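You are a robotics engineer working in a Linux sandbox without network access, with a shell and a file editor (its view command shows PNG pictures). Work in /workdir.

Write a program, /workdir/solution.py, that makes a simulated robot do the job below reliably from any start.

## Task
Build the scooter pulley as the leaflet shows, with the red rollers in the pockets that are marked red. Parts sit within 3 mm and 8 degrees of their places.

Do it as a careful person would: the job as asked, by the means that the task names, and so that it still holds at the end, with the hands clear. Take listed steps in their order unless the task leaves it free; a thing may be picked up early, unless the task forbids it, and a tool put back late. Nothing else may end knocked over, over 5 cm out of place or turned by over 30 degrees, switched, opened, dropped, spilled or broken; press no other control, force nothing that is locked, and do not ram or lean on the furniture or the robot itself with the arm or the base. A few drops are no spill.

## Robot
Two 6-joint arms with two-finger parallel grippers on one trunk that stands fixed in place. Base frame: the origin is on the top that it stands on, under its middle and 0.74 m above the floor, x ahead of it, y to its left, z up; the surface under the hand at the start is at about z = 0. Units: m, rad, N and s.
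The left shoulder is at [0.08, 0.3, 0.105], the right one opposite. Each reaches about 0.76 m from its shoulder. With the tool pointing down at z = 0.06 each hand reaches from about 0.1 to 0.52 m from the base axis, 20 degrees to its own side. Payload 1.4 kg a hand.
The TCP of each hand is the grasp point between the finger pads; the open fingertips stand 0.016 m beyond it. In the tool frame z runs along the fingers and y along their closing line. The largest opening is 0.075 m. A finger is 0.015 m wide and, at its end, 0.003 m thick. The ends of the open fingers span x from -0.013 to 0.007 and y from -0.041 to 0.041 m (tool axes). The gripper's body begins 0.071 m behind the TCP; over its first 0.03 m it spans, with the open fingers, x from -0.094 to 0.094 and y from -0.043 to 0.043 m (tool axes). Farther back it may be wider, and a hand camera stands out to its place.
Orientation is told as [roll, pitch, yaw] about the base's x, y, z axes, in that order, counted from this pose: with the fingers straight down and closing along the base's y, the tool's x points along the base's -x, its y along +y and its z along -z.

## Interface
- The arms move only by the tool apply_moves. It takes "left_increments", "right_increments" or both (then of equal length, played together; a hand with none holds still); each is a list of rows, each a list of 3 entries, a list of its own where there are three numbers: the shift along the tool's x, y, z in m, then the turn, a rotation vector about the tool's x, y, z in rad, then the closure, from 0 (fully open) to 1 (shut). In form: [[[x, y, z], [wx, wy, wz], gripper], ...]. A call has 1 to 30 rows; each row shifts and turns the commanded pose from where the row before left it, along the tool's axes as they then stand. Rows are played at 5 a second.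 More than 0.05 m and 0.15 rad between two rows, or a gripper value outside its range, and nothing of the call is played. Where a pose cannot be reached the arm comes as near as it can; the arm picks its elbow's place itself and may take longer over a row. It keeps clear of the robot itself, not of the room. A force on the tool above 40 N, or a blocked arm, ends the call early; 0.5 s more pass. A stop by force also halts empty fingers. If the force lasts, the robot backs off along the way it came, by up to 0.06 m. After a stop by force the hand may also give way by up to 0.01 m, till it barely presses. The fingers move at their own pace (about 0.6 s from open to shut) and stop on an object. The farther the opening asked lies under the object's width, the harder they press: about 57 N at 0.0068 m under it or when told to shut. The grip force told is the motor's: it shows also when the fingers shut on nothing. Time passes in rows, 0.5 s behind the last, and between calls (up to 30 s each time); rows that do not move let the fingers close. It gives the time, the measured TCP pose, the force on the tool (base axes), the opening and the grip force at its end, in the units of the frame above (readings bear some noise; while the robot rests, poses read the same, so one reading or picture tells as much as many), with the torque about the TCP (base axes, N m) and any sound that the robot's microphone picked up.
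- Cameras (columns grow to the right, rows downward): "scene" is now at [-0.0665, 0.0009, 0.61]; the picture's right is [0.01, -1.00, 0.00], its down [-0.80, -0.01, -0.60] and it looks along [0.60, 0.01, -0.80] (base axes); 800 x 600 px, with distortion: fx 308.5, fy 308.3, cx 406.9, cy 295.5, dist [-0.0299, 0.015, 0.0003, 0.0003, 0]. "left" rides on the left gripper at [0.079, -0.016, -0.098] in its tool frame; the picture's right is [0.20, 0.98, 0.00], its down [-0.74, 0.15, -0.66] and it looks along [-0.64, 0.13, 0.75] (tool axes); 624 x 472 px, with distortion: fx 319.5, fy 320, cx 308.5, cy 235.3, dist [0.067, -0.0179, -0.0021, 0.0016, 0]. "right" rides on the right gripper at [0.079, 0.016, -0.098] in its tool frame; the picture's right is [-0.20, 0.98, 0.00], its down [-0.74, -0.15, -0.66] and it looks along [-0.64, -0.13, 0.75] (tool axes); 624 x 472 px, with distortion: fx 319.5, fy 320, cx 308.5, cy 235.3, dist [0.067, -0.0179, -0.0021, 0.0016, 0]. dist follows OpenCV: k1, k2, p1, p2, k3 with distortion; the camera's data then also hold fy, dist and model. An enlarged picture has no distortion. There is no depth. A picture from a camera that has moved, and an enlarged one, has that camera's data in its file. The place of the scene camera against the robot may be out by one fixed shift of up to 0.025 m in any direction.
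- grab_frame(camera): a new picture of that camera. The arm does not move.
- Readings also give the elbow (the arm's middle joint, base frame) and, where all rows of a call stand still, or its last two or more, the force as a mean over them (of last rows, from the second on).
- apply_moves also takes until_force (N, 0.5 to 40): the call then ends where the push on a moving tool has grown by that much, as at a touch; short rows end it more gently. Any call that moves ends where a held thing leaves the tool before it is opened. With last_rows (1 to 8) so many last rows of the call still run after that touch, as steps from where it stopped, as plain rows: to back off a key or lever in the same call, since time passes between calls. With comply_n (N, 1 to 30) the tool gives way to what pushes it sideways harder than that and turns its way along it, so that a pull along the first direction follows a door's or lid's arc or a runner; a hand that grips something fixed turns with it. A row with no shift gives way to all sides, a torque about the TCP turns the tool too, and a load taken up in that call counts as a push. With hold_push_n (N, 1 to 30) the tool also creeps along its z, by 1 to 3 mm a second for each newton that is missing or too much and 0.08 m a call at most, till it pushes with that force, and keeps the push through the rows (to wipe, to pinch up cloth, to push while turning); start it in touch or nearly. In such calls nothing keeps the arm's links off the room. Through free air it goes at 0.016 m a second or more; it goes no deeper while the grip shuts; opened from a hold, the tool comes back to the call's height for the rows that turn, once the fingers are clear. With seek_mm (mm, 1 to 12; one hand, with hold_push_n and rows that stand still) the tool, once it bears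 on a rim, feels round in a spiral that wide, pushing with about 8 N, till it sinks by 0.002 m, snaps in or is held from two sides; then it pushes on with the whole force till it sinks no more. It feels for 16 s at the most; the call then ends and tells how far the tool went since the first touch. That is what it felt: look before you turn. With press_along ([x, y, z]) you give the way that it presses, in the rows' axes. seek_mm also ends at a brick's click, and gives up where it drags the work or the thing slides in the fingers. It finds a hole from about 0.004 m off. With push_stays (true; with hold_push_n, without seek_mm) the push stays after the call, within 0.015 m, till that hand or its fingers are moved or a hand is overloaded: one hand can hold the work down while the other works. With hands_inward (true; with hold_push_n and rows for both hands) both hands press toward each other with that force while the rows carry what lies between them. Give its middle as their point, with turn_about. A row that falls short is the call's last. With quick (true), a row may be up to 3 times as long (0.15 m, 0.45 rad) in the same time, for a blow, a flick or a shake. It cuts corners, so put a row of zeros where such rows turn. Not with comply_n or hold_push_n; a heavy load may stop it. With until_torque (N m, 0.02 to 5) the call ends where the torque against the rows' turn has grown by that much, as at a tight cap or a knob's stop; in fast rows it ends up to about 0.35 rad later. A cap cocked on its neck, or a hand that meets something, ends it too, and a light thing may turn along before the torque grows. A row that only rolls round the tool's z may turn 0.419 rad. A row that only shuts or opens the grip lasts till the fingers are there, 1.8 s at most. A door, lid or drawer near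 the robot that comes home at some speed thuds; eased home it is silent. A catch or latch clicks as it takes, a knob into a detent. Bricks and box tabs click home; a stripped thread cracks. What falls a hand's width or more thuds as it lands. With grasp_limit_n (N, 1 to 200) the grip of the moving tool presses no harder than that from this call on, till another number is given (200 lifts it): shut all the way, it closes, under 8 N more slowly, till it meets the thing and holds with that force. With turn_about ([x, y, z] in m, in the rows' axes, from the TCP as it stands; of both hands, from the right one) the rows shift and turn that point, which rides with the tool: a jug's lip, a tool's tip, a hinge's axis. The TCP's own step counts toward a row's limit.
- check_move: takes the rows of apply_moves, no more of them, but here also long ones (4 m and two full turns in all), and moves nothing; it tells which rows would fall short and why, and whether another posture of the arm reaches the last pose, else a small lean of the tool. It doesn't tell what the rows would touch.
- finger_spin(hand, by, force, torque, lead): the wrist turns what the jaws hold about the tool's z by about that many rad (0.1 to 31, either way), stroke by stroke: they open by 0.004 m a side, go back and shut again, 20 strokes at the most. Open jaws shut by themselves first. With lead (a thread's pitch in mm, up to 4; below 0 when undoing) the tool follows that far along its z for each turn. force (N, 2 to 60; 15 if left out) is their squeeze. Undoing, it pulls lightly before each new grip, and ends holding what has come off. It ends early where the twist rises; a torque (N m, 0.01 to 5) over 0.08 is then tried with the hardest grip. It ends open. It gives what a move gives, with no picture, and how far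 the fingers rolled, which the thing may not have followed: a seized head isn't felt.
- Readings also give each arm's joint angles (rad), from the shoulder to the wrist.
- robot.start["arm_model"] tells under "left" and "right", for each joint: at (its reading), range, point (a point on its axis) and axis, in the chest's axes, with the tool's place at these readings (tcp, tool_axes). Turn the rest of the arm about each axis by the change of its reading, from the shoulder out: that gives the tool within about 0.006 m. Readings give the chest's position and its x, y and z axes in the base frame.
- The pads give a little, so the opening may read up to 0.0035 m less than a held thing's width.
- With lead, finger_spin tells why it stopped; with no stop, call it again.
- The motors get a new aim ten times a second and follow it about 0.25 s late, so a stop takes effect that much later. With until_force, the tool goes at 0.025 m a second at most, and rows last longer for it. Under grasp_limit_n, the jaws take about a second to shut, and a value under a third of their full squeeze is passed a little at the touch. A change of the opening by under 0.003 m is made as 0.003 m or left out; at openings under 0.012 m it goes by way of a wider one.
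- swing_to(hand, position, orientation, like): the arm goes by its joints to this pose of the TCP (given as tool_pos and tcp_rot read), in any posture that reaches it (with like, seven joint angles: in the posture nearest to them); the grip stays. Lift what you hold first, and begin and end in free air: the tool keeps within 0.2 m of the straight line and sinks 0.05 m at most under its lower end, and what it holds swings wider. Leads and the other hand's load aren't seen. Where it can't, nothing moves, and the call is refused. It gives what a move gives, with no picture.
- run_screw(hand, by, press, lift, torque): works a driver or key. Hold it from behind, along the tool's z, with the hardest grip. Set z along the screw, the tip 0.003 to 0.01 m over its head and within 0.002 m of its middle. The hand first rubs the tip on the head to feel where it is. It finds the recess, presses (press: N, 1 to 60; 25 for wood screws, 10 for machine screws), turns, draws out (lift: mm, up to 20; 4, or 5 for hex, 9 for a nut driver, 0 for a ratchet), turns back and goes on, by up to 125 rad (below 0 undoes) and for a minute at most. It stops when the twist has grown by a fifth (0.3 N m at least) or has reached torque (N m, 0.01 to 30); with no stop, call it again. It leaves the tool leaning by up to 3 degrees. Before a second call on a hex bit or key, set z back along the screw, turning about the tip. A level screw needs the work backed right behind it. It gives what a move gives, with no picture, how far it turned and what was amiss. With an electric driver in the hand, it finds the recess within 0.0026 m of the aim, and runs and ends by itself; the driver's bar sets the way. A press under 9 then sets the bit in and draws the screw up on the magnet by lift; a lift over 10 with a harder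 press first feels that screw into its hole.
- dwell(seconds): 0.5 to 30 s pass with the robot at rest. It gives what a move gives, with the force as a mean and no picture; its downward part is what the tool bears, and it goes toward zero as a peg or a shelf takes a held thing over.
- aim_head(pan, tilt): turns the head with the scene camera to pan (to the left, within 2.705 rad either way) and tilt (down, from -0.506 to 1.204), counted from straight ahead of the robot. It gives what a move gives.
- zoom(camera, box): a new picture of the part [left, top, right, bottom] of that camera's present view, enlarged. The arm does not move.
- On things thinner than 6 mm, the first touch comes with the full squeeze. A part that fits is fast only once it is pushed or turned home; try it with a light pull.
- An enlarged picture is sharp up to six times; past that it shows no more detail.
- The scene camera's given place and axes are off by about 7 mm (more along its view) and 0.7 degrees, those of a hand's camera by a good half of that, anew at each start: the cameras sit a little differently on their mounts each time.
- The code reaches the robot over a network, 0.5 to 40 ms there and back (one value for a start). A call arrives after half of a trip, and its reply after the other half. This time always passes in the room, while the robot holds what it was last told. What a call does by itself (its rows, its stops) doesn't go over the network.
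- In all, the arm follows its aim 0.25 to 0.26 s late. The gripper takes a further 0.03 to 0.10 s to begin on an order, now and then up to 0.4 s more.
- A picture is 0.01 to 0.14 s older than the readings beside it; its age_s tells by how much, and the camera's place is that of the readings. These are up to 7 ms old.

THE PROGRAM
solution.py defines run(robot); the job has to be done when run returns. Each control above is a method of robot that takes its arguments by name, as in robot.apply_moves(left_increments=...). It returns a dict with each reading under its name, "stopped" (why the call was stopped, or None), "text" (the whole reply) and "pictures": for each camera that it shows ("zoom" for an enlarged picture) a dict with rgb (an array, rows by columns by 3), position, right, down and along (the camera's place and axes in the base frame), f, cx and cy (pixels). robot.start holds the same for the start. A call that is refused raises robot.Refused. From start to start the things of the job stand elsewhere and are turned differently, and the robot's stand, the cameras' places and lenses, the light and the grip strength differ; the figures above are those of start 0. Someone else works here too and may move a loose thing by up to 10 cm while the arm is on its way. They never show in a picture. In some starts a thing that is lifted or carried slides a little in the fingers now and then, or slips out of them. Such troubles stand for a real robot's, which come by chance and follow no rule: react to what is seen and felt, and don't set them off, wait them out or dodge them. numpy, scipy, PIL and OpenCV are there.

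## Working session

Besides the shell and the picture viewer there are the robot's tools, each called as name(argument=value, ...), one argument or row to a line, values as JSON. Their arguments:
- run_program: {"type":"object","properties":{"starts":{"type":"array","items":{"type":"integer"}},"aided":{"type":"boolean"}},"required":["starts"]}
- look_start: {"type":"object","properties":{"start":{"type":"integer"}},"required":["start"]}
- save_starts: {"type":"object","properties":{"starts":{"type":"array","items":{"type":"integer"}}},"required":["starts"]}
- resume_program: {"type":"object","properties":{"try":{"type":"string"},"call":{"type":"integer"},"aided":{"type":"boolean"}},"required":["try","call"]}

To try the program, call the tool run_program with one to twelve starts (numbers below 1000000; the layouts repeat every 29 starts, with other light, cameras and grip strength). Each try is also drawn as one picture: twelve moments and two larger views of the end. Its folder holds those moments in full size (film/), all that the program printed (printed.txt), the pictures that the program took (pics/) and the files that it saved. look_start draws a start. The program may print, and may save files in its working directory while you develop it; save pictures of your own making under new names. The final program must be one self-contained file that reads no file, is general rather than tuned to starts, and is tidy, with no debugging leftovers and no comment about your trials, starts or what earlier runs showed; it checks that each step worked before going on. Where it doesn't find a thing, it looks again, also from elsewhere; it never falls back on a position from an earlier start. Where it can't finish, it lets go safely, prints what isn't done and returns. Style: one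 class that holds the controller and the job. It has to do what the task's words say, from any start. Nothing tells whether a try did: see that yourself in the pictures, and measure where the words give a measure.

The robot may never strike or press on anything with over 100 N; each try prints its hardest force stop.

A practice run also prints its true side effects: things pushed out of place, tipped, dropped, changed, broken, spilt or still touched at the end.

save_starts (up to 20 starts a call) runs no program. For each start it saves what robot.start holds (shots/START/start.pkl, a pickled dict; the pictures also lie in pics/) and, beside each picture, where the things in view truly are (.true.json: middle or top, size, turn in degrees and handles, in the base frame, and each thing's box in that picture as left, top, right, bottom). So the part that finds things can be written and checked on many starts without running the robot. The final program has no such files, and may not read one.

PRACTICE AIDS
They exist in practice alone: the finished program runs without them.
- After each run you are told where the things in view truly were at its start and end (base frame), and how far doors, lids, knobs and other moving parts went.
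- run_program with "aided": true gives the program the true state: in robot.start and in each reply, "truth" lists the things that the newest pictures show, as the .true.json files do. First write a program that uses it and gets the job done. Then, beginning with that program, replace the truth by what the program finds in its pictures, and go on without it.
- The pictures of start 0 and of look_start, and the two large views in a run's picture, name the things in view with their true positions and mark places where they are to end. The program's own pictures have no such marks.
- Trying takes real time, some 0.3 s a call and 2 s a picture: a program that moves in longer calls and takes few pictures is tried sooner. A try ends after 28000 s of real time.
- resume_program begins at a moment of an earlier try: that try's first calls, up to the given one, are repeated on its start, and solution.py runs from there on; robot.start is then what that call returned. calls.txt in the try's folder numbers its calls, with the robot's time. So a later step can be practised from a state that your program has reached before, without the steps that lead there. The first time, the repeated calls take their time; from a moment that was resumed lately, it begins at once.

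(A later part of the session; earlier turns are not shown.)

```bash
cd /workdir && cat src/60_class.py | sed -n 1,330p
```

```text
# ---------------------------------------------------------------- the controller and the job

class PulleyBuilder:
    def __init__(self, robot):
        self.robot = robot
        self.setbacks = (RuntimeError, robot.Refused)
        self.state = robot.start
        self.scene = view_of(robot.start["pictures"]["scene"])
        self.arms = [self.new_arm(name) for name in SIDE]
        self.random = np.random.default_rng(0)
        self.sheave = self.board = self.leaflet = self.outset = self.working = self.lost_at = None
        self.sheave_shape = sheave_shape()
        self.board_slack = BOARD_PULL
        self.open_seats = []
        self.built = []
        self.lying = []

    def new_arm(self, name):
        view, tool = view_of(self.state["pictures"][name]), told_pose(self.state, name)
        return Record(name=name, view=view, eye=inv(tool) @ view.told, command=tool, closure=0.0, held=None,
                      errors=np.zeros(len(ERROR_SPREADS)), calibrated=False, adrift=False,
                      bias=np.zeros(6), lag=np.array([0.0045, 0.013, 0.007, 0.0055, 0.007, 0.005]))

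    # ------------------------------------------------------------ moving

    def angles(self, arm):
        return told_angles(self.state, arm.name)

    def tool(self, arm):
        return tool_at(arm, self.angles(arm))

    def gap(self, arm):
        return self.state[arm.name + "_finger_gap"]

    def other(self, arm):
        return self.arms[arm is self.arms[0]]

    def play(self, arm, aims):
        """Commands rows of joint angles."""
        aims = np.clip(aims, LOWEST + 0.006, HIGHEST - 0.006)
        for first in range(0, len(aims), 30):
            rows = []
            for T in forward(arm.name, aims[first:first + 30]):
                step, arm.command = between(arm.command, T), T
                rows.append([step[:3].tolist(), step[3:].tolist(), arm.closure])
            self.state = self.robot.apply_moves(**{arm.name + "_increments": rows})
            if self.state["stopped"] or "out of reach" in self.state["text"]:
                arm.command, arm.bias, arm.adrift = forward(arm.name, self.angles(arm)), np.zeros(6), True
                raise RuntimeError(f"a move ended early: {self.state['stopped'] or 'out of reach'}")

    def settle(self, arm):
        """Rows add up small errors; a swing on the spot ties the robot's command to the one kept here."""
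        angles = np.clip(self.angles(arm), LOWEST + 0.01, HIGHEST - 0.01)
        T = forward(arm.name, angles)
        turn = Rotation.from_matrix(T[:3, :3] @ TOOL[:3, :3].T).as_euler("xyz")
        try:
            self.state = self.robot.swing_to(hand=arm.name, position=T[:3, 3].tolist(), orientation=turn.tolist(),
                                             like=as_told(angles, arm.name))
        except self.robot.Refused:
            if not arm.adrift:
                return
        arm.command, arm.bias, arm.adrift = T, np.zeros(6), False

    def aim(self, arm):
        return inverse(arm.name, arm.command)[0]

    def move(self, arm, legs, learn=0.0):
        """Moves through legs of (angles, stride, via). Each joint is aimed past its goal by what friction holds back.

        learn is the share of the miss at the end that is made up for in the moves to come.
        """
        at, aims = self.angles(arm), []
        for goal, stride, via in legs:
            way = goal - (at if via is None else curve(at, via, goal, np.array([[0.8]]))[0])
            heading = np.sign(way) * (np.abs(way) > arm.lag / 3)
            aims += aims[-1:]
            aims += list(paced(arm.name, aims[-1] if aims else self.aim(arm), goal + arm.bias + arm.lag * heading, stride, via))
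            at = goal
        self.play(arm, aims)
        arm.bias += learn * np.clip(at - self.angles(arm), -0.03, 0.03)

    def relax(self, arm):
        """Takes the strain off the arm, so that the hand stays put when the fingers open."""
        self.move(arm, [(self.angles(arm), 0.01, None)])

    def set_gap(self, arm, gap):
        arm.closure = float(np.clip(1 - gap / 0.075, 0, 1))

    def grip(self, arm, gap):
        self.set_gap(arm, gap)
        self.play(arm, [self.aim(arm)] * 2)

    def pillars(self, without):
        things = [part_pillars(part.kind, part.T) for part in self.lying if part is not without]
        things += [part_pillars(part.kind, self.sheave @ part.T) - [0, 0, 0, 0.005 * (part.kind.rests is ROLLER_RESTS)]
                   for part in self.built]
        return np.concatenate(things + [carried(self.sheave, SHEAVE_PILLARS), carried(self.board, BOARD_PILLARS)])

    def bumps(self):
        return np.r_[self.pillars(None), carried(self.board, HOLDERS)]

    def clearance(self, arm, angles, gap, without=None, load=None):
        """How far the arm stays from everything but the part named; load: balls that the hand carries.

        A hand that carries passes low over things, so its body is given more room.
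        The other arm doesn't count while it is the one at work: it is parked before this one moves.
        """
        links, hand = arm_balls(arm, angles, gap)
        if load is not None:
            hand[..., 2 * len(FINGER_BALLS):, 3] += 0.012
            hand = np.concatenate([hand, carried(tool_at(arm, angles), load)], -2)
        whole, other = np.concatenate([links, hand], -2), self.other(arm)
        foot = pose(None, arm.errors[18:])
        stands = carried(foot, [[0, 0, 0.05, 0.055], [0.06, 0.3, 0.13, 0.055], [0.06, -0.3, 0.13, 0.055]])
        ground = BOARD_TOP * (self.board is None or on_board(self.board, hand[..., :3], hand[..., 3:] + 0.002))
        apart = [(hand[..., 2] - hand[..., 3] - ground).min(-1),
                 off_pillars(hand, stands),
                 off_pillars(whole, carried(foot, [[-0.01, 0, 0.7, 0.05]])),
                 off_balls(hand, links[..., :8, :])]
        if other is not self.working:
            apart += [off_balls(whole, np.concatenate(arm_balls(other, self.angles(other), self.gap(other)))) - 0.02]
        if self.leaflet is not None:
            apart += [off_pillars(hand, self.pillars(without)), off_leaflet(whole, self.leaflet)]
        return np.min(apart, 0)

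    def at_cruise(self, arm, angles):
        """The angles as far up toward the cruising height as the arm goes freely."""
        climb = CRUISE - tool_at(arm, angles)[2, 3]
        options = np.array([lifted(arm.name, angles, share * max(climb, 0), tilt)
                            for share in (1, 0.6, 0.3, 0) for tilt in (2, 0, 4)])
        free = np.minimum(self.clearance(arm, options, self.gap(arm)), 0.01)
        return options[np.argmax(free - (inverse(arm.name, forward(arm.name, options))[1] < 0.015))]

    def way_between(self, arm, start, end):
        """Angles to pass through, so that the arm keeps clear and the hand stays near the straight line."""
        gap = max(self.gap(arm), 0.075 * (1 - arm.closure))
        load = arm.held and load_balls(arm.held.kind, arm.held.T)
        shares = np.linspace(0, 1, 21)[:, None]
        ends = forward(arm.name, np.array([start, end]))[:, :3, 3]
        straight = ends[0] + shares * (ends[1] - ends[0])
        via, spread = (start + end) / 2, 0.05 + 0.2 * min(np.abs(end - start).max(), 1.5)
        for attempt in range(12):
            vias = via + spread * 0.8 ** attempt * np.r_[np.zeros((1, 6)), self.random.normal(size=(30, 6))]
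            angles = curve(start, vias, end, shares)
            T = forward(arm.name, angles)
            free = self.clearance(arm, angles, gap, load=load)
            outside = np.maximum(LOWEST + 0.02 - angles, angles - HIGHEST + 0.02).max(-1)
            outside = np.maximum(outside, 0.02 - inverse(arm.name, T)[1]).clip(0)
            stray = np.linalg.norm(T[..., :3, 3] - straight, axis=-1).max(-1)
            cost = (3000 * (0.025 - free).clip(0) ** 2 + 30 * outside).sum(-1) + 4 * stray
            cost += 0.3 * np.linalg.norm(vias - (start + end) / 2, axis=-1)
            best = np.argmin(cost)
            via = vias[best]
            clear = free[best].min() > min(0.012, free[best, [0, -1]].min() - 0.002) and not outside[best, 1:-1].any()
            if clear and (attempt > 2 or stray[best] < 0.02):
                return via
        if free[best].min() < min(0.002, free[best, 0] - 0.001):
            raise RuntimeError("there is no clear way for the arm")
        return via

    def rise(self, arm):
        self.move(arm, [(self.at_cruise(arm, self.angles(arm)), 0.02, None)])
        self.settle(arm)

    def travel(self, arm, goal):
        """Up, across and down to the goal's angles."""
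        if arm.adrift:
            self.rise(arm)
        start, end = self.at_cruise(arm, self.angles(arm)), self.at_cruise(arm, goal)
        via = self.way_between(arm, start, end)
        self.move(arm, [(start, 0.02, None), (end, 0.03 if arm.held else 0.045, via)])
        self.settle(arm)
        if np.abs(goal - end).max() > 1e-4:
            self.move(arm, [(goal, 0.012, None)])

    def skim(self, arm, route, goal):
        """Angles that take the held part along a route as low as the arm clears everything; None where it can't."""
        load, balls = arm.held.T[:3, 3], load_balls(arm.held.kind, arm.held.T)
        lengths = np.linalg.norm(np.diff(route, axis=0), axis=1)
        count = int(lengths.sum() / 0.008) + 10
        route, run = resampled(route, lengths, count), np.linspace(0, lengths.sum(), count)
        postures = self.angles(arm) + np.r_[[[0]], eased(count - 1)] * (goal - self.angles(arm))
        heights = np.arange(0.02, 0.15, 0.004)
        angles, room = bearing_load(arm, postures, load, np.stack([np.insert(route, 2, height, 1) for height in heights]))
        free = np.array([self.clearance(arm, level, self.gap(arm), load=balls) for level in angles]) > SKIM
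        free &= off_pillars(carried(tool_at(arm, angles), balls), carried(self.board, HOLDERS)) > SKIM / 3
        lowest = heights[np.argmax(free, 0)]
        apart = (np.abs(run - run[:, None]) - 0.008).clip(0)
        angles, room = bearing_load(arm, postures, load, np.c_[route, (lowest - 1.5 * apart).max(1)])
        if room.min() > 0.005 and self.clearance(arm, angles, self.gap(arm), load=balls).min() > SKIM / 2:
            return angles
        return None

    def carry(self, arm, goal):
        """Brings the held part to the goal's angles slowly and low, so that little happens if it slips out."""
        if arm.adrift:
            self.settle(arm)
        ends = np.array([(tool_at(arm, angles) @ arm.held.T)[:2, 3] for angles in (self.angles(arm), goal)])
        for route in open_route(self.board, self.bumps(), *ends, arm.held.kind.size), ends:
            way = self.skim(arm, route, goal)
            if way is not None:
                self.follow(arm, np.r_[[self.angles(arm)], way, [goal]])
                self.settle(arm)
                return
        self.travel(arm, goal)

    def follow(self, arm, way):
        """Moves along a line of angles at a slow and even pace."""
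        T = forward(arm.name, way)
        rows = np.maximum(np.linalg.norm(np.diff(T[:, :3, 3], axis=0), axis=1) / 0.009, turn_between(T[1:], T[:-1]) / 0.09)
        way = resampled(way, rows, int(rows.sum()) + 3)
        self.play(arm, (way + arm.bias + arm.lag * np.tanh(np.gradient(way, axis=0) / 0.002))[1:])

    def land(self, arm, goal, near=0.0012, hop=0.013):
        """Comes down on the goal's angles from a little above, till the readings agree."""
        for _ in range(4):
            self.move(arm, [(run_up(arm.name, goal, hop), 0.01, None), (goal, 0.006, None)], learn=0.4)
            miss = (self.tool(arm) - tool_at(arm, goal))[:3, 3]
            if np.linalg.norm(miss * [1, 1, 0.4]) < near:
                break

    def park(self, arm):
        """Folds the arm where it neither hides the board from the scene camera nor is near it."""
        now = self.angles(arm)
        options = np.array([[turn, shoulder, elbow, -shoulder - elbow - 0.35, 0, 0] for turn in np.arange(-2, 2.1, 0.2)
                            for shoulder, elbow in ((-0.6, 0.6), (-0.3, 0.5), (-0.05, 0.45))])
        cost = 0.02 * np.abs(options - now).sum(1) + 100 * (0.04 - self.clearance(arm, options, self.gap(arm))).clip(0)
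        if self.board is not None:
            balls = np.concatenate(arm_balls(arm, options, self.gap(arm)), -2)
            spots = board_spots(self.board, 0.03)
            cost += 10 * in_shade(self.scene.camera[:3, 3], spots, balls).mean(1)
            cost -= 2 * np.linalg.norm(balls[..., None, :2] - spots[:, :2], axis=-1).min(-1).mean(-1) - options[:, 1]
        goal = options[np.argmin(cost)]
        if np.abs(goal - now).max() > 0.1:
            self.travel(arm, goal)
        if arm is self.working:
            self.working = None

    def park_both(self):
        for arm in sorted(self.arms, key=lambda arm: arm is not self.working):
            self.park(arm)

    # ------------------------------------------------------------ looking

    def zoom(self, camera, wide, points):
        """An enlarged picture that holds the points (camera's axes)."""
        pixels = np.clip(project(wide, points), 0, wide.size)
        low, high = pixels.min(0), pixels.max(0)
        half = wide.size / 2 * np.clip(((high - low) / wide.size).max(), 1 / 6, 0.9)
        middle = np.clip((low + high) / 2, half, wide.size - half)
        box = [int(edge) for edge in np.r_[middle - half, middle + half]]
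        return view_of(self.robot.zoom(camera=camera, box=box)["pictures"]["zoom"])

    def scene_look(self, points):
        view = self.zoom("scene", self.scene, apply(inv(self.scene.camera), points))
        view.camera = self.scene.camera
        return view

    def overview(self):
        """The scene camera's whole picture, with the balls of the arms that stand in it."""
        view = view_of(self.robot.grab_frame(camera="scene")["pictures"]["scene"])
        view.camera, view.arms = self.scene.camera, self.both_arms()
        return view

    def both_arms(self):
        return np.concatenate([balls for arm in self.arms for balls in arm_balls(arm, self.angles(arm), self.gap(arm))])

    def hand_look(self, arm, points):
        camera = self.tool(arm) @ arm.eye
        view = self.zoom(arm.name, arm.view, apply(inv(camera), points))
        view.camera, view.screens = camera, apply(inv(arm.eye), fingers_shape(self.gap(arm)).faces)
        return view

    def find_sheave(self):
        """Finds the sheave, its marks, the board and the leaflet with the scene camera."""
        for place in grey_discs(self.scene, BOARD_TOP + 0.02, 5):
            view = self.scene_look(ball_round(place, 0.07))
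            guesses = [pose(rz(yaw), place - 0.02 * UP) for yaw in np.radians(range(0, 120, 5))]
            fits = best_fit(view, self.sheave_shape, guesses, 0.02, keep=4, height=0.03, shift=0.03, tilt=0.02)
            fit = max(fits, key=lambda f: f.share)
            marked = marked_pockets(view, fit.seen)
            if fit.share < 0.45 or len(marked) != RED.count:
                continue
            drop = (BOARD_TOP - fit.T[2, 3]) * UP
            self.scene.camera = shifted(self.scene.camera, drop)
            self.sheave = pose(rz(yaw_of(fit.T)), fit.T[:3, 3] + drop)
            self.sheave_shape, self.open_seats = sheave_shape(marked), seats_of(marked)
            self.board = levelled(find_board(self.scene, self.sheave).T, BOARD_TOP)
            self.leaflet = levelled(find_leaflet(self.scene, self.board).T, 0)
            return True
        return False

    def find_work(self):
        """Looks for the sheave as things stand, then with the arms folded, then with the head turned."""
        pan, tilt = self.state["head pan, tilt"]
        turns = [0, 0.4, -0.4]
        while not self.find_sheave():
            if not turns:
                raise RuntimeError("no sheave with three red marks is to be seen")
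            self.park_both()
            self.state = self.robot.aim_head(pan=pan + turns.pop(0), tilt=tilt)
            self.scene = view_of(self.robot.grab_frame(camera="scene")["pictures"]["scene"])

    def map_sheave(self, spot):
        """Finds the sheave near a spot with the scene camera, so that it agrees with the rest of the map."""
        guesses = [pose(rz(yaw_of(self.sheave) + yaw), np.r_[spot[:2], BOARD_TOP]) for yaw in (0, -0.05, 0.05)]
        fits = best_fit(self.scene_look(ball_round(spot + 0.02 * UP, 0.09)), self.pulley(), guesses, 0.028)
        best = max(fits, key=lambda fit: fit.share)
        self.sheave = levelled(best.T if best.share > 0.4 else guesses[0], BOARD_TOP)

    def follow_board(self, pull):
        """Finds the sheave, the board and the parts again, after they went along with any share of a pull."""
        self.park_both()
        self.map_sheave(apply(self.board, FIXTURE) + pull / 2)
        self.outset = self.overview()
        before, self.board = self.board, levelled(find_board(self.outset, self.sheave).T, BOARD_TOP)
        for part in self.lying:
            part.T = self.board @ inv(before) @ part.T
        self.survey()

    def missing(self, kind):
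        return sum(s.kind is kind for s in self.open_seats) - sum(part.kind is kind for part in self.lying)

    def known(self, view, kind, pixel):
        """Whether a line of sight leads to something that is on the map already."""
        things = [(self.sheave @ part.T, part.kind) for part in self.built if part.kind is kind]
        things += [(part.T, part.kind) for part in self.lying]
        balls = [np.r_[T[:3, 3], 0.7 * max(other.size, kind.size)] for T, other in things]
        if kind is RED:
            balls += [np.r_[mark, 0.006] for mark in apply(self.sheave, arc(0.05, 0.023, count=6))]
```

```bash
cd /workdir && cat src/60_class.py | sed -n 331,620p
```

```text
        if kind.colour is None:
            balls.append(np.r_[apply(self.sheave, 0.02 * UP), 0.052])
        balls = carried(inv(view.camera), np.reshape(balls, (-1, 4)))
        return (np.linalg.norm(np.cross(balls[:, :3], unit(rays(view, pixel))), axis=1) < balls[:, 3]).any()

    def levels_under(self, view, kind, pixel):
        """The heights of what may bear a part that is seen at this pixel: the pulley, the board or the table."""
        def place(level):
            return onto_level(view, view.camera, pixel, level + 0.008)[0]

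        tops = [0.031] if self.plate() else [0.043, 0.028] if kind is PLATE else [0.0225, 0.017, 0.01]
        levels = [BOARD_TOP + top for top in tops if self.on_sheave(place(BOARD_TOP + top))]
        if not (levels and self.on_sheave(place(BOARD_TOP))):
            levels.insert(0, BOARD_TOP * on_board(self.board, place(BOARD_TOP)))
        return levels

    def identify(self, view, kind, pixel, askew=True):
        """The best fit of a part at this pixel, whatever bears it; lying any way, or else only as it should."""
        fits = []
        for level in self.levels_under(view, kind, pixel):
            fit = spot(view, kind, pixel, kind.rests if askew else kind.rests[:1], level)
            fits.append(tumbled(view, kind, fit, pixel, level) if askew else fit)
            if self.on_sheave(fits[-1].T[:3, 3]) and not (kind.colour or view.changes):
                fits[-1].quality -= FLATTERY
        return favourite(fits, 1)

    def on_sheave(self, point):
        return np.linalg.norm(point[:2] - self.sheave[:2, 3]) < 0.05

    def plate(self):
        return next((part for part in self.built if part.kind is PLATE), None)

    def solids(self, parts):
        """The faces of parts, in the sheave's frame."""
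        return [shape(apply(part.T, part.kind.shape.faces)) for part in parts]

    def pulley(self):
        return joined(self.sheave_shape, *self.solids(self.built))

    def screened(self, view):
        """The view, told of the pulley and of the leaflet that stand in its way."""
        faces = np.r_[apply(self.sheave, self.pulley().faces), apply(self.leaflet, fan(LEAFLET.lines[:, 0]).faces)]
        return behind(view, apply(inv(view.camera), faces))

    def gather(self, views, kind, margin=0.0):
        """Adds the parts of a kind that pictures show to the map; a boss only if it stands, as any block looks like one that lies."""
        found = []
        for view in map(self.screened, views if self.missing(kind) else []):
            pixels = [pixel for pixel in candidates(view, kind, self.board, margin) if not self.known(view, kind, pixel)]
            found += [(self.identify(view, kind, pixel, kind is not BOSS), view) for pixel in pixels[:kind.count + 4]]
        for fit, view in sorted(found, key=lambda pair: -pair[0].quality):
            new = not self.known(view, kind, project(view, fit.seen[:3, 3]))
            if new and fit.quality > kind.enough and self.missing(kind) > 0:
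                self.lying.append(Record(kind=kind, T=fit.T, quality=fit.quality))

    def survey(self):
        """Maps the parts on the board with the scene camera; those on the pulley or behind an arm stay on the map."""
        self.park_both()
        self.lying = [part for part in self.lying if self.on_sheave(part.T[:3, 3])
                      or in_shade(self.scene.camera[:3, 3], part.T[None, :3, 3], self.both_arms())[0]]
        views = [self.scene_look(apply(self.board, [[x + dx, y, 0.01] for dx in (-0.13, 0.13) for y in (-0.15, 0.15)]))
                 for x in (-0.24, 0, 0.24)]
        for kind in (PLATE, RED, YELLOW, SHOE, BOSS):
            self.gather(views, kind)

    def search(self, kind):
        """Looks for parts that aren't on the map: on the board and round it, then with the hands' cameras.

        While one of the kind is at hand, the hands look only at the pulley, where a stray part would be in the way.
        """
        if self.working:
            self.survey()
        if self.missing(kind) and not kind.colour:
            self.trace(kind)
        for cell in board_spots(self.board, 0.3, ASTRAY) if kind.colour else []:
            if self.missing(kind) and inside(self.scene, project(self.scene, apply(inv(self.scene.camera), cell))):
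                self.gather([self.scene_look(cell + arc(0.2, 0, count=8))], kind, ASTRAY)
        cells, arms = board_spots(self.board, 0.12, ASTRAY / 2), self.both_arms()
        unseen = np.mean([in_shade(self.scene.camera[:3, 3], cells + shift, arms) for shift in arc(0.05, 0, count=6)], 0)
        far = np.linalg.norm(cells - (self.sheave[:3, 3] if self.lost_at is None else self.lost_at), axis=1)
        for k, cell in enumerate([apply(self.sheave, 0.02 * UP), *cells[np.argsort(far - 0.3 * unseen)]]):
            if not self.missing(kind) or k and self.at_hand(kind):
                return
            arm = self.visit(cell)
            if arm:
                self.gather([self.hand_look(arm, cell + arc(0.13, 0, count=8))], kind, ASTRAY)
        if not self.at_hand(kind):
            raise RuntimeError(f"no {kind.name} is to be seen")

    def trace(self, kind):
        """Looks for a grey part, which no colour gives away, wherever the scene has changed since the job began."""
        now, fits = self.overview(), []
        now.mask = changed_pixels(self.outset, now)
        places = patches(now, kind.size, 50)
        shaded = in_shade(now.camera[:3, 3], places, np.r_[now.arms, self.outset.arms])
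        for place in places[on_board(self.board, places, ASTRAY) & ~shaded][:4]:
            view = self.screened(self.scene_look(ball_round(place, kind.size + 0.03)))
            view.changes = now
            fits.append(self.identify(view, kind, project(view, apply(inv(view.camera), place))))
        if fits and favourite(fits, 1).quality > 0.9 * kind.enough:
            self.lying.append(Record(kind=kind, T=favourite(fits, 1).T, quality=favourite(fits, 1).quality))

    def stations(self, arm, middle, roll, tilt=0.1, lean=0.0, back=0.2):
        """Angles, the least tilted first, from which the hand's camera sees a point and the arm keeps clear."""
        options = []
        for more in np.arange(0, 0.8, 0.1):
            R = rz(bearing_of(arm.name, middle)) @ ry(-tilt - more) @ rx(lean) @ upright(roll)
            T = pose(R, middle - R @ (arm.eye[:3, 3] + back * unit(np.array([-0.42, 0.1 * SIDE[arm.name], 0.9]))))
            options.append(shifted(T, max(0, back - 0.09 - T[2, 3]) * UP))
        angles, room = angles_for(arm, np.array(options))
        return angles[(room > 0.05) & (self.clearance(arm, angles, 0.075) > 0.015)]

    def visit(self, middle):
        """Brings a hand's camera to where it looks down on a point; gives the arm, if one gets there."""
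        for arm in sorted(self.arms, key=lambda arm: (arm is not self.working, not arm.calibrated)):
            options = np.concatenate([self.stations(arm, middle, roll)[:1] for roll in np.linspace(-1.8, 1.8, 9)])
            if len(options):
                self.engage(arm)
                steepness = unit((tool_at(arm, options) @ arm.eye)[:, :3, 3] - middle)[:, 2]
                cost = np.abs(options - self.angles(arm)).sum(1) + 20 * (0.8 - steepness).clip(0)
                self.set_gap(arm, 0.075)
                self.travel(arm, options[np.argmin(cost)])
                return arm
        return None

    def calibrate(self, arm):
        """Learns where the camera sits by the fingers and how the joints are off, from sights of the sheave."""
        self.set_gap(arm, 0.075)
        if self.other(arm).calibrated:
            arm.errors[18:] = self.other(arm).errors[18:]
            self.map_sheave(apply(self.board, FIXTURE))
        middle, sights, fingers_found = apply(self.sheave, 0.02 * UP), [], False
        for stance in ((0, 0.1, 0, 0.215), (1.1, 0, 0.2, 0.19), (1.7, 0.35, -0.1, 0.19),
                       (-0.3, 0.4, 0, 0.19), (-1.1, 0, -0.2, 0.19), (-1.7, 0.35, 0.1, 0.19)):
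            for angles in self.stations(arm, middle, *stance)[:1]:
                self.travel(arm, angles)
                view = self.hand_look(arm, np.r_[ball_round(middle, 0.065 if sights else 0.09), self.fingertips(arm)])
                fingers_found = fingers_found or self.find_fingers(arm, view)
                fit = best_slide(view, self.pulley(), self.sheave, 0.02 if sights else 0.06)
                if fit.share > 0.45:
                    sights.append((self.angles(arm), fit.seen))
                    arm.errors = calibrated(arm, sights, levelled(self.sheave, BOARD_TOP))
        if len(sights) < 3 or not fingers_found:
            raise RuntimeError("the hand's camera does not find the sheave and the fingers")
        arm.calibrated = True

    def fingertips(self, arm):
        half = self.gap(arm) / 2 + 0.012
        return apply(self.tool(arm), [[-0.01, y, z] for y in (-half, half) for z in (-0.015, 0.02)])

    def find_fingers(self, arm, view):
        """Learns from a picture of the open fingers where the camera sits; whether they showed well enough."""
        fingers, told = fingers_shape(self.gap(arm)), inv(arm.eye)
        slides = [slide_search(view, fingers, pose(told[:3, :3], farther * told[:3, 3]), 0.028, grid=0.0008)
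                  for farther in np.linspace(0.85, 1.15, 13)]
        fits = [fit_pose(view, fingers, seen, loose(0.005, 0.005), spreads=(0.002, 0.0012, 0.0007, 0.0004, 0.00025))
                for seen, _ in sorted(slides, key=lambda found: -found[1])[:3]]
        fit = max(fits, key=lambda fit: fit.share)
        if fit.share < 0.55:
            return False
        arm.eye = inv(fit.T)
        view.camera, view.screens = self.tool(arm) @ arm.eye, apply(fit.T, fingers.faces)
        return True

    # ------------------------------------------------------------ planning

    def pose_costs(self, arm, T, gap, heights, without=None):
        """How awkward tool poses are, together with the way up from them; infinite where they can't be used."""
        flat = T.reshape(-1, 4, 4)
        cost = np.full(len(flat), np.inf)
        angles, room = angles_for(arm, flat)
        open_to = np.nonzero((room > 0.025) & (flat[:, 2, 2] < -0.33))[0]
        if len(open_to):
            above = np.array([lifted(arm.name, angles[open_to], height, tilt) for height, tilt in heights])
            room = np.minimum(room[open_to], inverse(arm.name, forward(arm.name, above))[1].min(0))
            free = self.clearance(arm, above, gap, without).min(0)
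            cost[open_to] = np.where((room > 0.025) & (free > -0.001), 1.5 * (slant(arm, flat[open_to]) - 0.45) ** 2
                                     + 2 * (1 - room / 0.12).clip(0) + 3 * (1 - free / 0.004).clip(0), np.inf)
        return cost.reshape(T.shape[:-2])

    def pick_costs(self, arm, part, T, gap):
        """How awkward it is to take a part at tool poses T; more so where something hides it from the camera."""
        eyes, middle = (T @ arm.eye)[..., None, :3, 3] + HOVER * UP, part.T[:3, 3]
        line = np.insert(middle + np.linspace(0.15, 0.9, 12)[:, None] * (eyes - middle), 3, 0, -1)
        blind = off_pillars(line, self.pillars(part)) < 0
        return self.pose_costs(arm, T, gap, ((0, 0), (0.012, 2), (HOVER, 2)), part) + self.detour(arm, T) + 10 * blind

    def place_poses(self, kind, seats, grasps, height):
        """Tool poses by grasp, seat and turn of the part."""
        targets = np.array([shifted(self.sheave @ s.T, height(s) * UP) for s in seats])
        return targets[:, None] @ kind.alike @ grasps[:, None, None]

    def place_costs(self, arm, kind, seats, grasps, width):
        T = self.place_poses(kind, seats, grasps, lambda s: s.release + 0.002)
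        rise = max(seats[0].entry - seats[0].release, 0.015 * (kind is PLATE))
        cost = self.pose_costs(arm, T, width + 0.005, ((0, 0), (rise + 0.004, 0), (rise + 0.02, 2)))
        return cost + (kind is SHOE) * 250 * (slant(arm, T) - 0.9).clip(0) ** 2

    def detour(self, arm, T):
        """A cost for how far tool poses are turned from the present one."""
        return turn_between(T, self.tool(arm)) * 0.1 + turn_between(T, self.tool(arm)).clip(0, 0.4)

    def direct_plans(self, arm, parts):
        """For each part, the least awkward way to take it straight to a seat; what no relay could spare isn't counted."""
        kind = parts[0].kind
        grasps, width = grasps_of(kind)
        placing = {one.name: self.place_costs(one, kind, self.seats_for(kind), grasps, width).min((1, 2)) for one in self.arms}
        least = min(100, *[placing[one.name].min() + NEW_ARM_COST * (not one.calibrated) for one in self.arms])
        for part in parts:
            T = part.T @ kind.alike @ grasps[:, None]
            cost = self.pick_costs(arm, part, T, width + FIT.spare) + placing[arm.name][:, None] - least
            yield cheapest(arm, part, T, cost, width, FIT)

    def relay_plans(self, arm, parts):
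        """Ways to pick a part up, so as to set it down where and how it can be taken to a seat."""
        for part in parts:
            for T, width in carrying_grasps(part):
                cost = self.pick_costs(arm, part, T, width + RELAY.spare) + righting_costs(part.kind, inv(part.T) @ T)
                yield cheapest(arm, part, T, cost + RELAY_COST, width, RELAY)

    def far_plans(self, arm, parts):
        """Ways to bring in a part that lies beyond the reach of level fingers; the plate only from its holder.

        Where the part seems to float, the stretched arm sags by that much, and has that much less room.
        """
        for part in parts:
            ground = BOARD_TOP * on_board(self.board, part.T[:3, 3]) + PLATE.rests[0].height * (part.kind is PLATE)
            sunk = pose(None, np.clip(ground - underside(part), -0.008, 0.004) * UP)
            if part.kind is not PLATE:
                for T, width, cost in stretching_grasps(part, bearing_of(arm.name, part.T[:3, 3])):
                    cost += self.pick_costs(arm, part, sunk @ T, width + STRETCH.spare)
                    yield cheapest(arm, part, T, cost, width, STRETCH)
            elif beside_pillars(part.T[None, :3, 3], carried(self.board, HOLDERS[:1]))[0] < 0:
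                for T, lead in scooping_grasps(part):
                    cost = sum(self.pick_costs(arm, part, sunk @ there, 0.003 + SCOOP.spare) for there in (T, T @ lead))
                    yield cheapest(arm, part, T, cost, 0.003, SCOOP, lead)

    def freeing_plans(self, arm, parts):
        """Ways to get a small part out of a tight place: as deep, and across as narrow a side, as can be."""
        for part in parts:
            for T, width in pinching_grasps(part) if part.kind is not PLATE else []:
                above = T[:, 2] @ np.r_[FINGERTIP, 1] - part.T[2, 3]
                cost = self.pick_costs(arm, part, T, width + FREE.spare) + 1000 * above + 400 * width
                yield cheapest(arm, part, T, cost, width, FREE)

    def plans(self, arms, parts):
        """Ways to pick up these parts; the clumsier ones are worked out only where the others won't do."""
        plans = []
        for ways in (self.direct_plans, self.relay_plans, self.far_plans, self.freeing_plans):
            plans += [plan for arm in arms for plan in ways(arm, parts)]
            if min(plan.cost for plan in plans) < (RELAY_COST if ways == self.direct_plans else np.inf):
                break
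        return plans

    def plan(self, arms, parts):
        """The best way to pick up one of these parts."""
        best = min(self.plans(arms, parts), key=lambda plan: plan.cost)
        if best.cost == np.inf:
            raise RuntimeError(f"the {parts[0].kind.name} is out of reach")
        return best

    def release_pose(self, arm):
        """Where and how to let the held part go on the board, so that it is best picked up again."""
        held, kind, manner, count = arm.held, arm.held.kind, arm.held.plan.manner, 4000
        spots = board_spots(self.board, 0.015)
        spots = spots[(beside_pillars(spots, self.bumps()) > kind.size + 0.02) & on_board(self.board, spots, -kind.size - 0.02)]
        yaws, pitches = self.random.uniform([0, -0.8], [2 * np.pi, 0.7], (count, 2)).T
        taken_at, rolls = held.source @ held.plan.grasp, self.random.uniform(-0.2, 0.2, count)
        hands = axis_turns(0, rolls) @ axis_turns(1, pitches / 4) @ taken_at if manner.low else TOOL @ axis_turns(1, pitches)
        R = (axis_turns(2, yaws) @ hands @ held.T)[:, :3, :3]
        spots, (lies, cost) = self.random.choice(spots, count), settling(kind, R)
        poses = standing(kind, R, spots)
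        tools = poses @ inv(held.T)
        cost += 3 * np.linalg.norm(spots - self.sheave[:3, 3], axis=1) + 2 * ~on_board(self.board, spots, -0.05)
        usable = np.argsort(cost + 100 * (angles_for(arm, tools)[1] < 0.05))[:400]
        leaving = tools[usable] @ np.array([[np.eye(4)], [held.plan.lead]])
        cost = cost[usable] + self.pose_costs(arm, leaving, held.width + manner.parting, ((0.001, 0), (HOVER, 2))).max(0)
        parts = [Record(kind=kind, T=standing(kind, lies[[k]], spots[[k]])[0], release=poses[k], cost=paid)
                 for paid, k in sorted(zip(cost, usable))[:30] if paid < np.inf]
        if not parts:
            return pose((taken_at @ held.T)[:3, :3], held.source[:3, 3])
        return min(self.plans(self.arms, parts), key=lambda plan: min(plan.cost, 50) + 0.5 * plan.part.cost).part.release

    def seats_for(self, kind):
        return [place for place in self.open_seats if place.kind is kind]
```

```bash
cd /workdir && cat src/00_header.py src/25_parts.py src/55_grasps.py
```

```text
"""Builds the scooter pulley: boss, red rollers, yellow rollers, ramp plate, guide shoes.

The scene camera maps the board. A hand camera then fits edge models of the parts, of the sheave
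and of the fingers to its pictures: that calibrates the arm, guides each grasp and each insertion,
and checks the result.
"""
from types import SimpleNamespace as Record

import cv2
import numpy as np
from scipy.ndimage import gaussian_filter1d
from scipy.optimize import least_squares
from scipy.sparse.csgraph import dijkstra
from scipy.spatial import KDTree
from scipy.spatial.transform import Rotation

PIXEL_MIDDLE = 0.5
EDGE_NOISE = 2.0
BOARD_TOP = 0.015
UP = np.array([0.0, 0.0, 1.0])


# ---------------------------------------------------------------- the things of the job (sizes in mm)

def sheave_shape(marked=()):
    """Pockets lie at multiples of 60 degrees, posts at 30, 150 and 270 degrees."""
    half, top = 7.62, 22.09
    corner = np.array([46.9, half, top])
    wedge = np.array([corner, [half * np.sqrt(3), half, top], rz(np.pi / 3) @ (corner * [1, -1, 1])])
    sector = joined(path(wedge), strip(wedge, wedge * [1, 1, 0.2]), fan(np.r_[wedge[1:2], arc(47.63, top, 0.16, 0.887, 4)]),
                    path([[28.95, -half, 10.48], [28.95, half, 10.48]]))
    post = moved(pose(rz(np.pi / 6)), block((38, 49.65), (-1.83, 1.83), (top, 43)))
    mark = path([[46.98, -6.87, 24.41], [52, -6.87, 24.41], [52, 6.87, 24.41], [46.98, 6.87, 24.41]], True)
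    rim = []
    for k in range(6):
        start, end = 0.166 * (k in marked), np.pi / 3 - 0.166 * ((k + 1) % 6 in marked)
        piece = [path(arc(r, 23.74, start, end, 12)) for r in (47.63, 51.8)] + [mark] * (k in marked)
        rim.append(moved(pose(rz(k * np.pi / 3)), joined(*piece)))
    wall = turned([(51.8, 4), (51.8, 23.74), (47.63, 23.74), (47.63, top)])
    hub = joined(turned([(16.1, 4), (16.1, 26.3), (15.44, 27.16), (12.37, 27.16), (12.37, 4)], 16),
                 circles((15.44, 27.16), (12.37, 27.16)))
    return in_metres(joined(around(sector, 6), around(post, 3), wall, hub, *rim))


def roller_shape(bore):
    profile = [(0, -7), (8.25, -7), (9, -6.25), (9, 6.25), (8.25, 7), (0, 7)]
    core = circles(*[(radius, z) for radius in (bore, 5.65) for z in (-7, 7)])
    return in_metres(joined(turned(profile, 16), core, shape(barrels=[profile])))


def boss_shape():
    top = [(12, 12.8), (11.05, 14), (8.03, 14), (7.45, 13.4)]
    profile = [(r, -z) for r, z in top[::-1]] + top
    return in_metres(joined(turned(profile + profile[:1], 16), circles(*profile), shape(barrels=[profile[3:5]])))


def plate_shape():
    radius, half, root = 45.73, 5.57, 33.4
    start = np.arcsin(half / radius)
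    low = np.r_[[[radius * np.cos(start), -half, 0], [root, -half, 0], [root, half, 0]],
                arc(radius, 0, start, 2 * np.pi / 3 - start, 24)]
    high = low + [0, 0, 3]
    coarse = np.r_[0:3, 3:28:4]
    following = [rz(2 * np.pi / 3) @ high[1]]
    third = joined(path(low), path(high), strip(low[coarse], high[coarse]),
                   fan(np.r_[[[0, 0, 3]], high[1:3], following]), fan(np.r_[high[coarse[2:]], following]))
    hub = [(12.92, 3), (12.92, 14.2), (12.03, 14.9), (7.26, 14.9), (7.26, 0)]
    return in_metres(joined(around(third, 3), turned(hub, 16), circles(hub[0], hub[2], hub[3]), shape(barrels=[hub[:2]])))


def shoe_shape():
    """The opening faces +x, and the narrower foot is at the bottom."""
    pieces = []
    for half, bottom, top in ((7.94, -2.5, 7.45), (5, -7.45, -2.5)):
        side = np.array([[-6.45, half, bottom], [6.45, half, bottom], [6.45, 2.5, bottom], [-3, 2.5, bottom]])
        low = np.r_[side, side[::-1] * [1, -1, 1]]
        high = low + [0, 0, top - bottom]
        pieces += [path(low, True), shape(lines=np.stack([low, high], 1))] + [path(high, True)] * (top > 0)
        pieces += [block(x, y, (bottom, top), lined=False) for x, y in
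                   (((-6.45, -3), (-half, half)), ((-3, 6.45), (2.5, half)), ((-3, 6.45), (-half, -2.5)))]
    return in_metres(joined(*pieces))


def fingers_shape(gap):
    """Both fingers in the tool's frame, at a gap given in metres."""
    corners = np.array([[2, -0.2, 16], [-11.2, 0.05, 15.5], [-46.7, 1.55, -26], [2.2, 1.77, -33],
                        [2, 2.84, 16], [2.1, 7.57, -11.2], [2.2, 16.4, -33]]) + [0, 500 * gap, 0]
    pieces = []
    for side in (1, -1):
        tip, heel, back, root, outer_tip, knee, outer_root = corners * [1, side, 1]
        pieces += [path([root, tip, heel, back]), path([tip, outer_tip, knee, outer_root]), fan([root, tip, heel, back]),
                   fan([root, tip, outer_tip, knee, outer_root]), fan([back, heel, outer_tip, knee, outer_root])]
    return in_metres(joined(*pieces, block((-95, 8), (-62, 62), (-110, -40), lined=False)))


BOARD_HALF = np.array([0.36, 0.14])
FIXTURE = np.array([0, -0.02, 0])  # where on the board the sheave is held
BOARD = path(BOARD_HALF[[0, 1, 1]] * [[-1, -1, 0], [1, -1, 0], [1, 1, 0], [-1, 1, 0]], True)
LEAFLET = in_metres(path([[-210, -96, 0], [210, -96, 0], [210, 52, 265], [-210, 52, 265]], True))


def spins(count, flips=1):
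    return np.array([pose(rz(2 * np.pi * k / count) @ rx(np.pi * j)) for j in range(flips) for k in range(count)])


def rest(R, height, turns):
    """A way to lie on a level: the part's axes, the height of its origin and the yaws that look different."""
    return Record(R=R, height=height / 1000, yaws=np.radians(turns))


ROLLER_RESTS = [rest(rx(np.pi / 2), 9, range(0, 180, 15)), rest(np.eye(3), 7, [0])]
SHOE_RESTS = [rest(R, height, range(0, 360, 15)) for R, height in (
    (np.eye(3), 7.5), (ry(np.pi / 2), 6.5), (ry(-np.pi / 2), 6.5), (rx(np.pi / 2), 8), (rx(-np.pi / 2), 8), (rx(np.pi), 7.5))]

# alike: the turns that leave the part as it is; size: the radius of a ball round it;
# enough: the quality at which a fit is believed; spans: the lines along which fingers can hold it, with its width there.
X, Y, Z = np.eye(3)
BOSS = Record(name="boss", count=1, shape=boss_shape(), colour=None, alike=spins(24, 2), size=0.018, enough=0.5,
              rests=[rest(np.eye(3), 14, [0]), rest(rx(np.pi / 2), 12, range(0, 180, 12))], spans=[(X, 24), (Z, 28)])
RED = Record(name="red roller", count=3, shape=roller_shape(2.1), colour="red", alike=spins(36, 2), size=0.011, enough=0.3,
             rests=ROLLER_RESTS, spans=[(X, 18), (Z, 14)])
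YELLOW = Record(**{**vars(RED), "name": "yellow roller", "shape": roller_shape(4.3), "colour": "yellow"})
PLATE = Record(name="ramp plate", count=1, shape=plate_shape(), colour=None, alike=spins(3), size=0.046, enough=0.45,
               rests=[rest(np.eye(3), height, range(0, 120, 6)) for height in (7, 0)],
               spans=[(line, 26) for line in arc(1, 0, 0, np.pi / 4, 3)] + [(Z, 3)])
SHOE = Record(name="guide shoe", count=3, shape=shoe_shape(), colour="blue", alike=spins(1), size=0.012, enough=0.3,
              rests=SHOE_RESTS, spans=[(X, 13), (Y, 16), (Z, 15)])
KINDS = (BOSS, RED, YELLOW, PLATE, SHOE)


# ---------------------------------------------------------------- grasps and seats

FINGERTIP = np.array([-0.0046, 0, 0.0158])
PITCHES = np.radians(np.arange(-49, 50, 7))
HOVER = 0.03
CRUISE = 0.11
SKIM = 0.008
ASTRAY = 0.2
PLATE_HEIGHT = 0.0285
RAIL_HEIGHT = 0.0036
BOARD_PULL = 0.04
RELAY_COST = 4.0
NEW_ARM_COST = 1.5

# The manners of grasping. spare: how much wider than the part the fingers open to take it; press: how far they go on
# after landing; parting: how much they open to let it go; low: whether the hand lies low instead of pointing down.
FIT = Record(spare=0.012, press=0, parting=0.006, low=False)
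RELAY = Record(spare=0.01, press=0, parting=0.006, low=False)
FREE = Record(spare=0.007, press=0.002, parting=0.006, low=False)
STRETCH = Record(spare=0.007, press=0.005, parting=0.008, low=True)
SCOOP = Record(spare=0.047, press=0.004, parting=0.047, low=True)


def grasp(yaw, pitch, height):
    """The tool's pose over a part's origin, with the middle of the fingertips at that height."""
    R = upright(yaw) @ ry(pitch)
    return pose(R, height * UP - R @ FINGERTIP)


def grasps_of(kind):
    """The tool's poses in a part's frame (but for the turns that leave the part as it is), and the width held."""
    if kind is BOSS:
        return np.array([grasp(0, pitch, 0.004) for pitch in PITCHES]), 0.024
    if kind is PLATE:
        return np.array([grasp(yaw, pitch, 0.007 + 0.004 * abs(pitch))
                         for yaw in np.radians(range(0, 120, 12)) for pitch in PITCHES]), 0.026
    if kind is SHOE:
        return np.array([grasp(yaw, pitch, 0.0005 + 0.003 * abs(pitch)) for yaw in (0, np.pi) for pitch in PITCHES]), 0.016
    return np.array([pose(rx(np.pi / 2)) @ shifted(grasp(0, 0, -0.0005), [0.001, 0, 0])]), 0.014


def underside(part):
    return apply(part.T, part.kind.shape.faces)[..., 2].min()


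def carrying_grasps(part):
    """Tool poses (room's axes) that take a part any way it lies, though not fit for its seat: pairs of poses and width."""
    kind, turns = part.kind, (part.T @ part.kind.alike)[:, :3, :3]
    middle = apply(part.T, 0.011 * UP * (kind is PLATE))
    ground = underside(part) + 0.003 * (kind is PLATE) + RAIL_HEIGHT * (kind.rests is ROLLER_RESTS)
    families = []
    for line, width in kind.spans:
        lines = np.r_[turns @ line, -turns @ line]
        lines = lines[np.abs(lines[:, 2]) < 0.2]
        poses = []
        for yaw in np.unique(np.round(np.arctan2(-lines[:, 0], lines[:, 1]) / 0.03)) * 0.03:
            for pitch in np.radians(np.arange(-70, 71, 7)):
                T = shifted(grasp(yaw, pitch, 0), middle) @ pose(None, 0.003 * UP)
                corner = apply(T, FINGERTIP)[2] - 0.0066 * abs(np.sin(pitch))
                poses.append(shifted(T, max(ground + 0.002 - corner, 0) * UP))
        families += [(np.array(poses), width / 1000)] * bool(poses)
    return families


def shallower(T):
    """The way up along the faces of the fingers, for tool poses T."""
    return unit(UP - T[..., 2, 1, None] * T[..., :3, 1])


def stretching_grasps(part, bearing):
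    """Tool poses (room's axes) that reach far out along a bearing: triples of poses, width and cost.

    The hand lies low, and is rolled to keep its camera off the ground; the fingertips' corners do the holding.
    With too little roll they would catch a roller's rails, and with too much they would squeeze it out.
    """
    pitch, lean, roll = np.radians(np.mgrid[-70:-39:1.5, -16:17:4, -57:58:3].reshape(3, -1))
    poses = pose(rz(bearing), part.T[:3, 3]) @ axis_turns(1, pitch) @ axis_turns(0, lean) @ axis_turns(2, roll)
    poses = poses @ pose(upright(0)) @ pose(None, [0.002, 0, -0.0145])
    poses = poses[(np.abs(poses[:, 2, 1]) > 0.18) & (np.abs(poses[:, 2, 1]) < 0.68)]
    for line, width in part.kind.spans:
        skew = 1 - np.square((part.T @ part.kind.alike)[:, :3, :3] @ line @ poses[:, :3, 1].T).max(0)
        T, skew = poses[skew < 0.08], skew[skew < 0.08]
        slope = T[:, 2, 1]
        corner = T[:, 2] @ [0.002, 0, 0.016, 1] - np.abs(slope) * (width / 2000 + STRETCH.spare / 2 + 0.003)
        T[:, :3, 3] += shallower(T) * ((underside(part) + 0.002 - corner).clip(0) / np.sqrt(1 - slope ** 2))[:, None]
        if len(T):
            yield T, width / 1000, 20 * (slope ** 2 + skew)


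def scooping_grasps(plate):
    """Tool poses (room's axes) with one finger slid under the rim of a raised plate, between its notches.

    They come in pairs of poses and lead: the tool's steeper pose short of the rim, in its own frame.
    """
    for side in (1, -1):
        toe = pose(None, FINGERTIP + [0, side * (SCOOP.spare / 2 + 0.0045), 0])
        ground = levelled(plate.T, plate.T[2, 3] - 0.006)
        poses = [ground @ pose(rz(np.radians(sector + turn))) @ pose(ry(-pitch) @ upright(side * np.pi / 2), [-0.04, 0, 0])
                 for sector in (0, 120, 240) for turn in range(-36, 37, 6) for pitch in np.radians(range(60, 72, 2))]
        yield np.array(poses) @ inv(toe), toe @ pose(rx(-0.3 * side), [0, 0.009 * side, -0.022]) @ inv(toe)


def pinching_grasps(part):
    """Tool poses (room's axes) that take as much of a part as stands out of a tight place: pairs of poses and width."""
    corners = apply(part.T, part.kind.shape.faces)
    for yaw in np.radians(range(0, 360, 10)):
        poses = [shifted(grasp(yaw, pitch, height), part.T[:3, 3]) for height in (-0.003, 0, 0.003, 0.005) for pitch in PITCHES]
        yield np.array(poses), np.ptp(corners @ upright(yaw)[:, 1])


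def board_grasps(board):
    """Tool poses (room's axes) at the near front block of the sheave's fixture, and the way to pull it.

    The hand lies low and in line with the pull, as its wrist is too soft to pull crosswise.
    """
    block = max((board @ pose(rz(turn), FIXTURE) for turn in (np.pi / 4, 3 * np.pi / 4)), key=lambda T: T[0, 0])
    poses = [shifted(grasp(0, -pitch, 0.009), [-0.06, 0, 0]) for pitch in np.radians([45, 47])]
    return block @ np.array(poses), -block[:3, 0]


def settling(kind, R):
    """How parts come to lie that are let go turned by R, and a cost for their tipping over and for lying amiss."""
    ups = np.concatenate([way.R[2] @ kind.alike[:, :3, :3] for way in kind.rests])
    nearest = np.argmax(R[:, 2] @ ups.T, 1)
    up = np.einsum("nij,nj->ni", R, ups[nearest])
    tip = np.arccos(np.clip(up[:, 2], -1, 1))
    amiss = np.array([1 - way.R[2] @ kind.rests[0].R[2] for way in kind.rests])[nearest // len(kind.alike)]
    return Rotation.from_rotvec(unit(np.cross(up, UP)) * tip[:, None]).as_matrix() @ R, 6 * amiss + 1000 * kind.size * tip ** 2


def standing(kind, R, spots):
    """The poses of parts that are turned by R and touch the ground at spots."""
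    corners = np.unique(kind.shape.faces.reshape(-1, 3), axis=0)
    return np.array([pose(turn, spot - (corners @ turn[2]).min() * UP) for turn, spot in zip(R, spots)])


def righting_costs(kind, grasps):
    """The least cost of settling with which a part can be set down from these grasps (part's frame)."""
    back = np.swapaxes(grasps[:, :3, :3], 1, 2)
    return np.min([settling(kind, upright(0) @ ry(pitch) @ back)[1] + pitch ** 2 for pitch in PITCHES[1:-2]], 0)


def slant(arm, T):
    """How far from straight down the hand's camera looks at the fingertips, for tool poses T."""
    return np.arccos(T[..., 2, :3] @ unit(arm.eye[:3, 3] - FINGERTIP))


def cheapest(arm, part, T, cost, width, manner, lead=np.eye(4)):
    """The plan to take a part at the cheapest of the tool poses T; an arm that is yet to be calibrated costs more."""
    best = np.unravel_index(np.argmin(cost), cost.shape)
    return Record(cost=cost[best] + NEW_ARM_COST * (not arm.calibrated), arm=arm, part=part, grasp=inv(part.T) @ T[best],
                  width=width, manner=manner, lead=lead)


def squared_up(kind, R):
    """A part's axes R in the tool's frame, once the fingers have turned its nearest span onto their closing line."""
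    lines = np.concatenate([R @ kind.alike[:, :3, :3] @ line for line, _ in kind.spans])
    line = lines[np.argmax(np.abs(lines[:, 1]))]
    return rot(np.cross(line, Y) * np.sign(line[1])) @ R


def seat(kind, turn, radii, heights, slack, play, R=None):
    """A part's place in the sheave's frame, at a turn in degrees; all lengths in mm.

    radii: where the part's origin goes in and where it ends.
    heights: where it is lined up, where the seat has caught it, where it is let go and where it ends.
    slack: the shifts outward, sideways and up and the three turns (degrees) that pass in lining it up.
    play: how far the part may be taken to lie off its end, sideways and in height, when it is looked at.
    """
    axes = pose(rz(np.radians(turn))) @ pose(None, [radii[0] / 1000, 0, 0])
    entry, caught, release, home = np.array(heights) / 1000
    return Record(kind=kind, axes=axes, T=axes @ pose(R), entry=entry, caught=caught, release=release,
                  home=axes @ pose(R, [(radii[1] - radii[0]) / 1000, 0, home]), play=np.array(play) / 1000,
                  slack=np.r_[np.array(slack[:3]) / 1000, np.radians(slack[3:])])


def seats_of(marked):
    seats = [seat(BOSS, 0, (0, 0), (43.2, 34, 28, 14), (0.7, 0.7, 9, 2, 2, 90), (0.1, 4))]
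    seats += [seat(RED if k in marked else YELLOW, 60 * k, (27.5, 25.4), (33.1, 29.2, 25.2, 19), (2, 0.7, 9, 3, 90, 3),
                   (2, 1), rx(np.pi / 2)) for k in range(6)]
    seats += [seat(PLATE, 30, (0, 0), (29.5, 29.5, 29.5, 28.5), (0.35, 0.35, 1.8, 1.5, 1.5, 0.35), (2, 0.6))]
    return seats + [seat(SHOE, turn, (37.5, 40.5), (53, 36.2, 33.8, 34), (1.8, 0.7, 9, 2.5, 3, 2.5), (1, 4))
                    for turn in (30, 150, 270)]


def off_seat(place, target, T):
    """Where a part at T (sheave's frame) is, and how it is turned from its target, in the seat's axes."""
    into = inv(place.axes)
    return np.r_[(into @ T)[:3, 3], into[:3, :3] @ rotvec(T[:3, :3] @ target[:3, :3].T)]


def seated(place, T):
    """Whether a part at T (sheave's frame) sits in its seat."""
    turn = turn_between(T @ place.kind.alike, place.home).min()
    return np.linalg.norm((T - place.home)[:3, 3].clip([-1, -1, 0])) < 0.0028 and turn < np.radians(9)


def notch_offset(plate, place):
    """How far outward, sideways and upward the plate's notch lies from where it belongs at a shoe's seat."""
    notches = apply(inv(levelled(place.home, PLATE_HEIGHT)) @ plate, arc(0.0405, 0, count=3))
    return notches[np.argmin(np.linalg.norm(notches, axis=1))]


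def notch_fits(plate, place):
    outward, sideways, _ = notch_offset(plate, place)
    return outward < 0.0009 and abs(sideways) < 0.0012


def load_balls(kind, held):
    """The balls of a held part in the tool's frame."""
    if kind is PLATE:
        return carried(held, np.c_[np.r_[arc(0.041, 0, count=16), arc(0.02, 0, count=6)], np.full(24, 0.006)])
    return carried(held, [[0, 0, 0, kind.size]])
```

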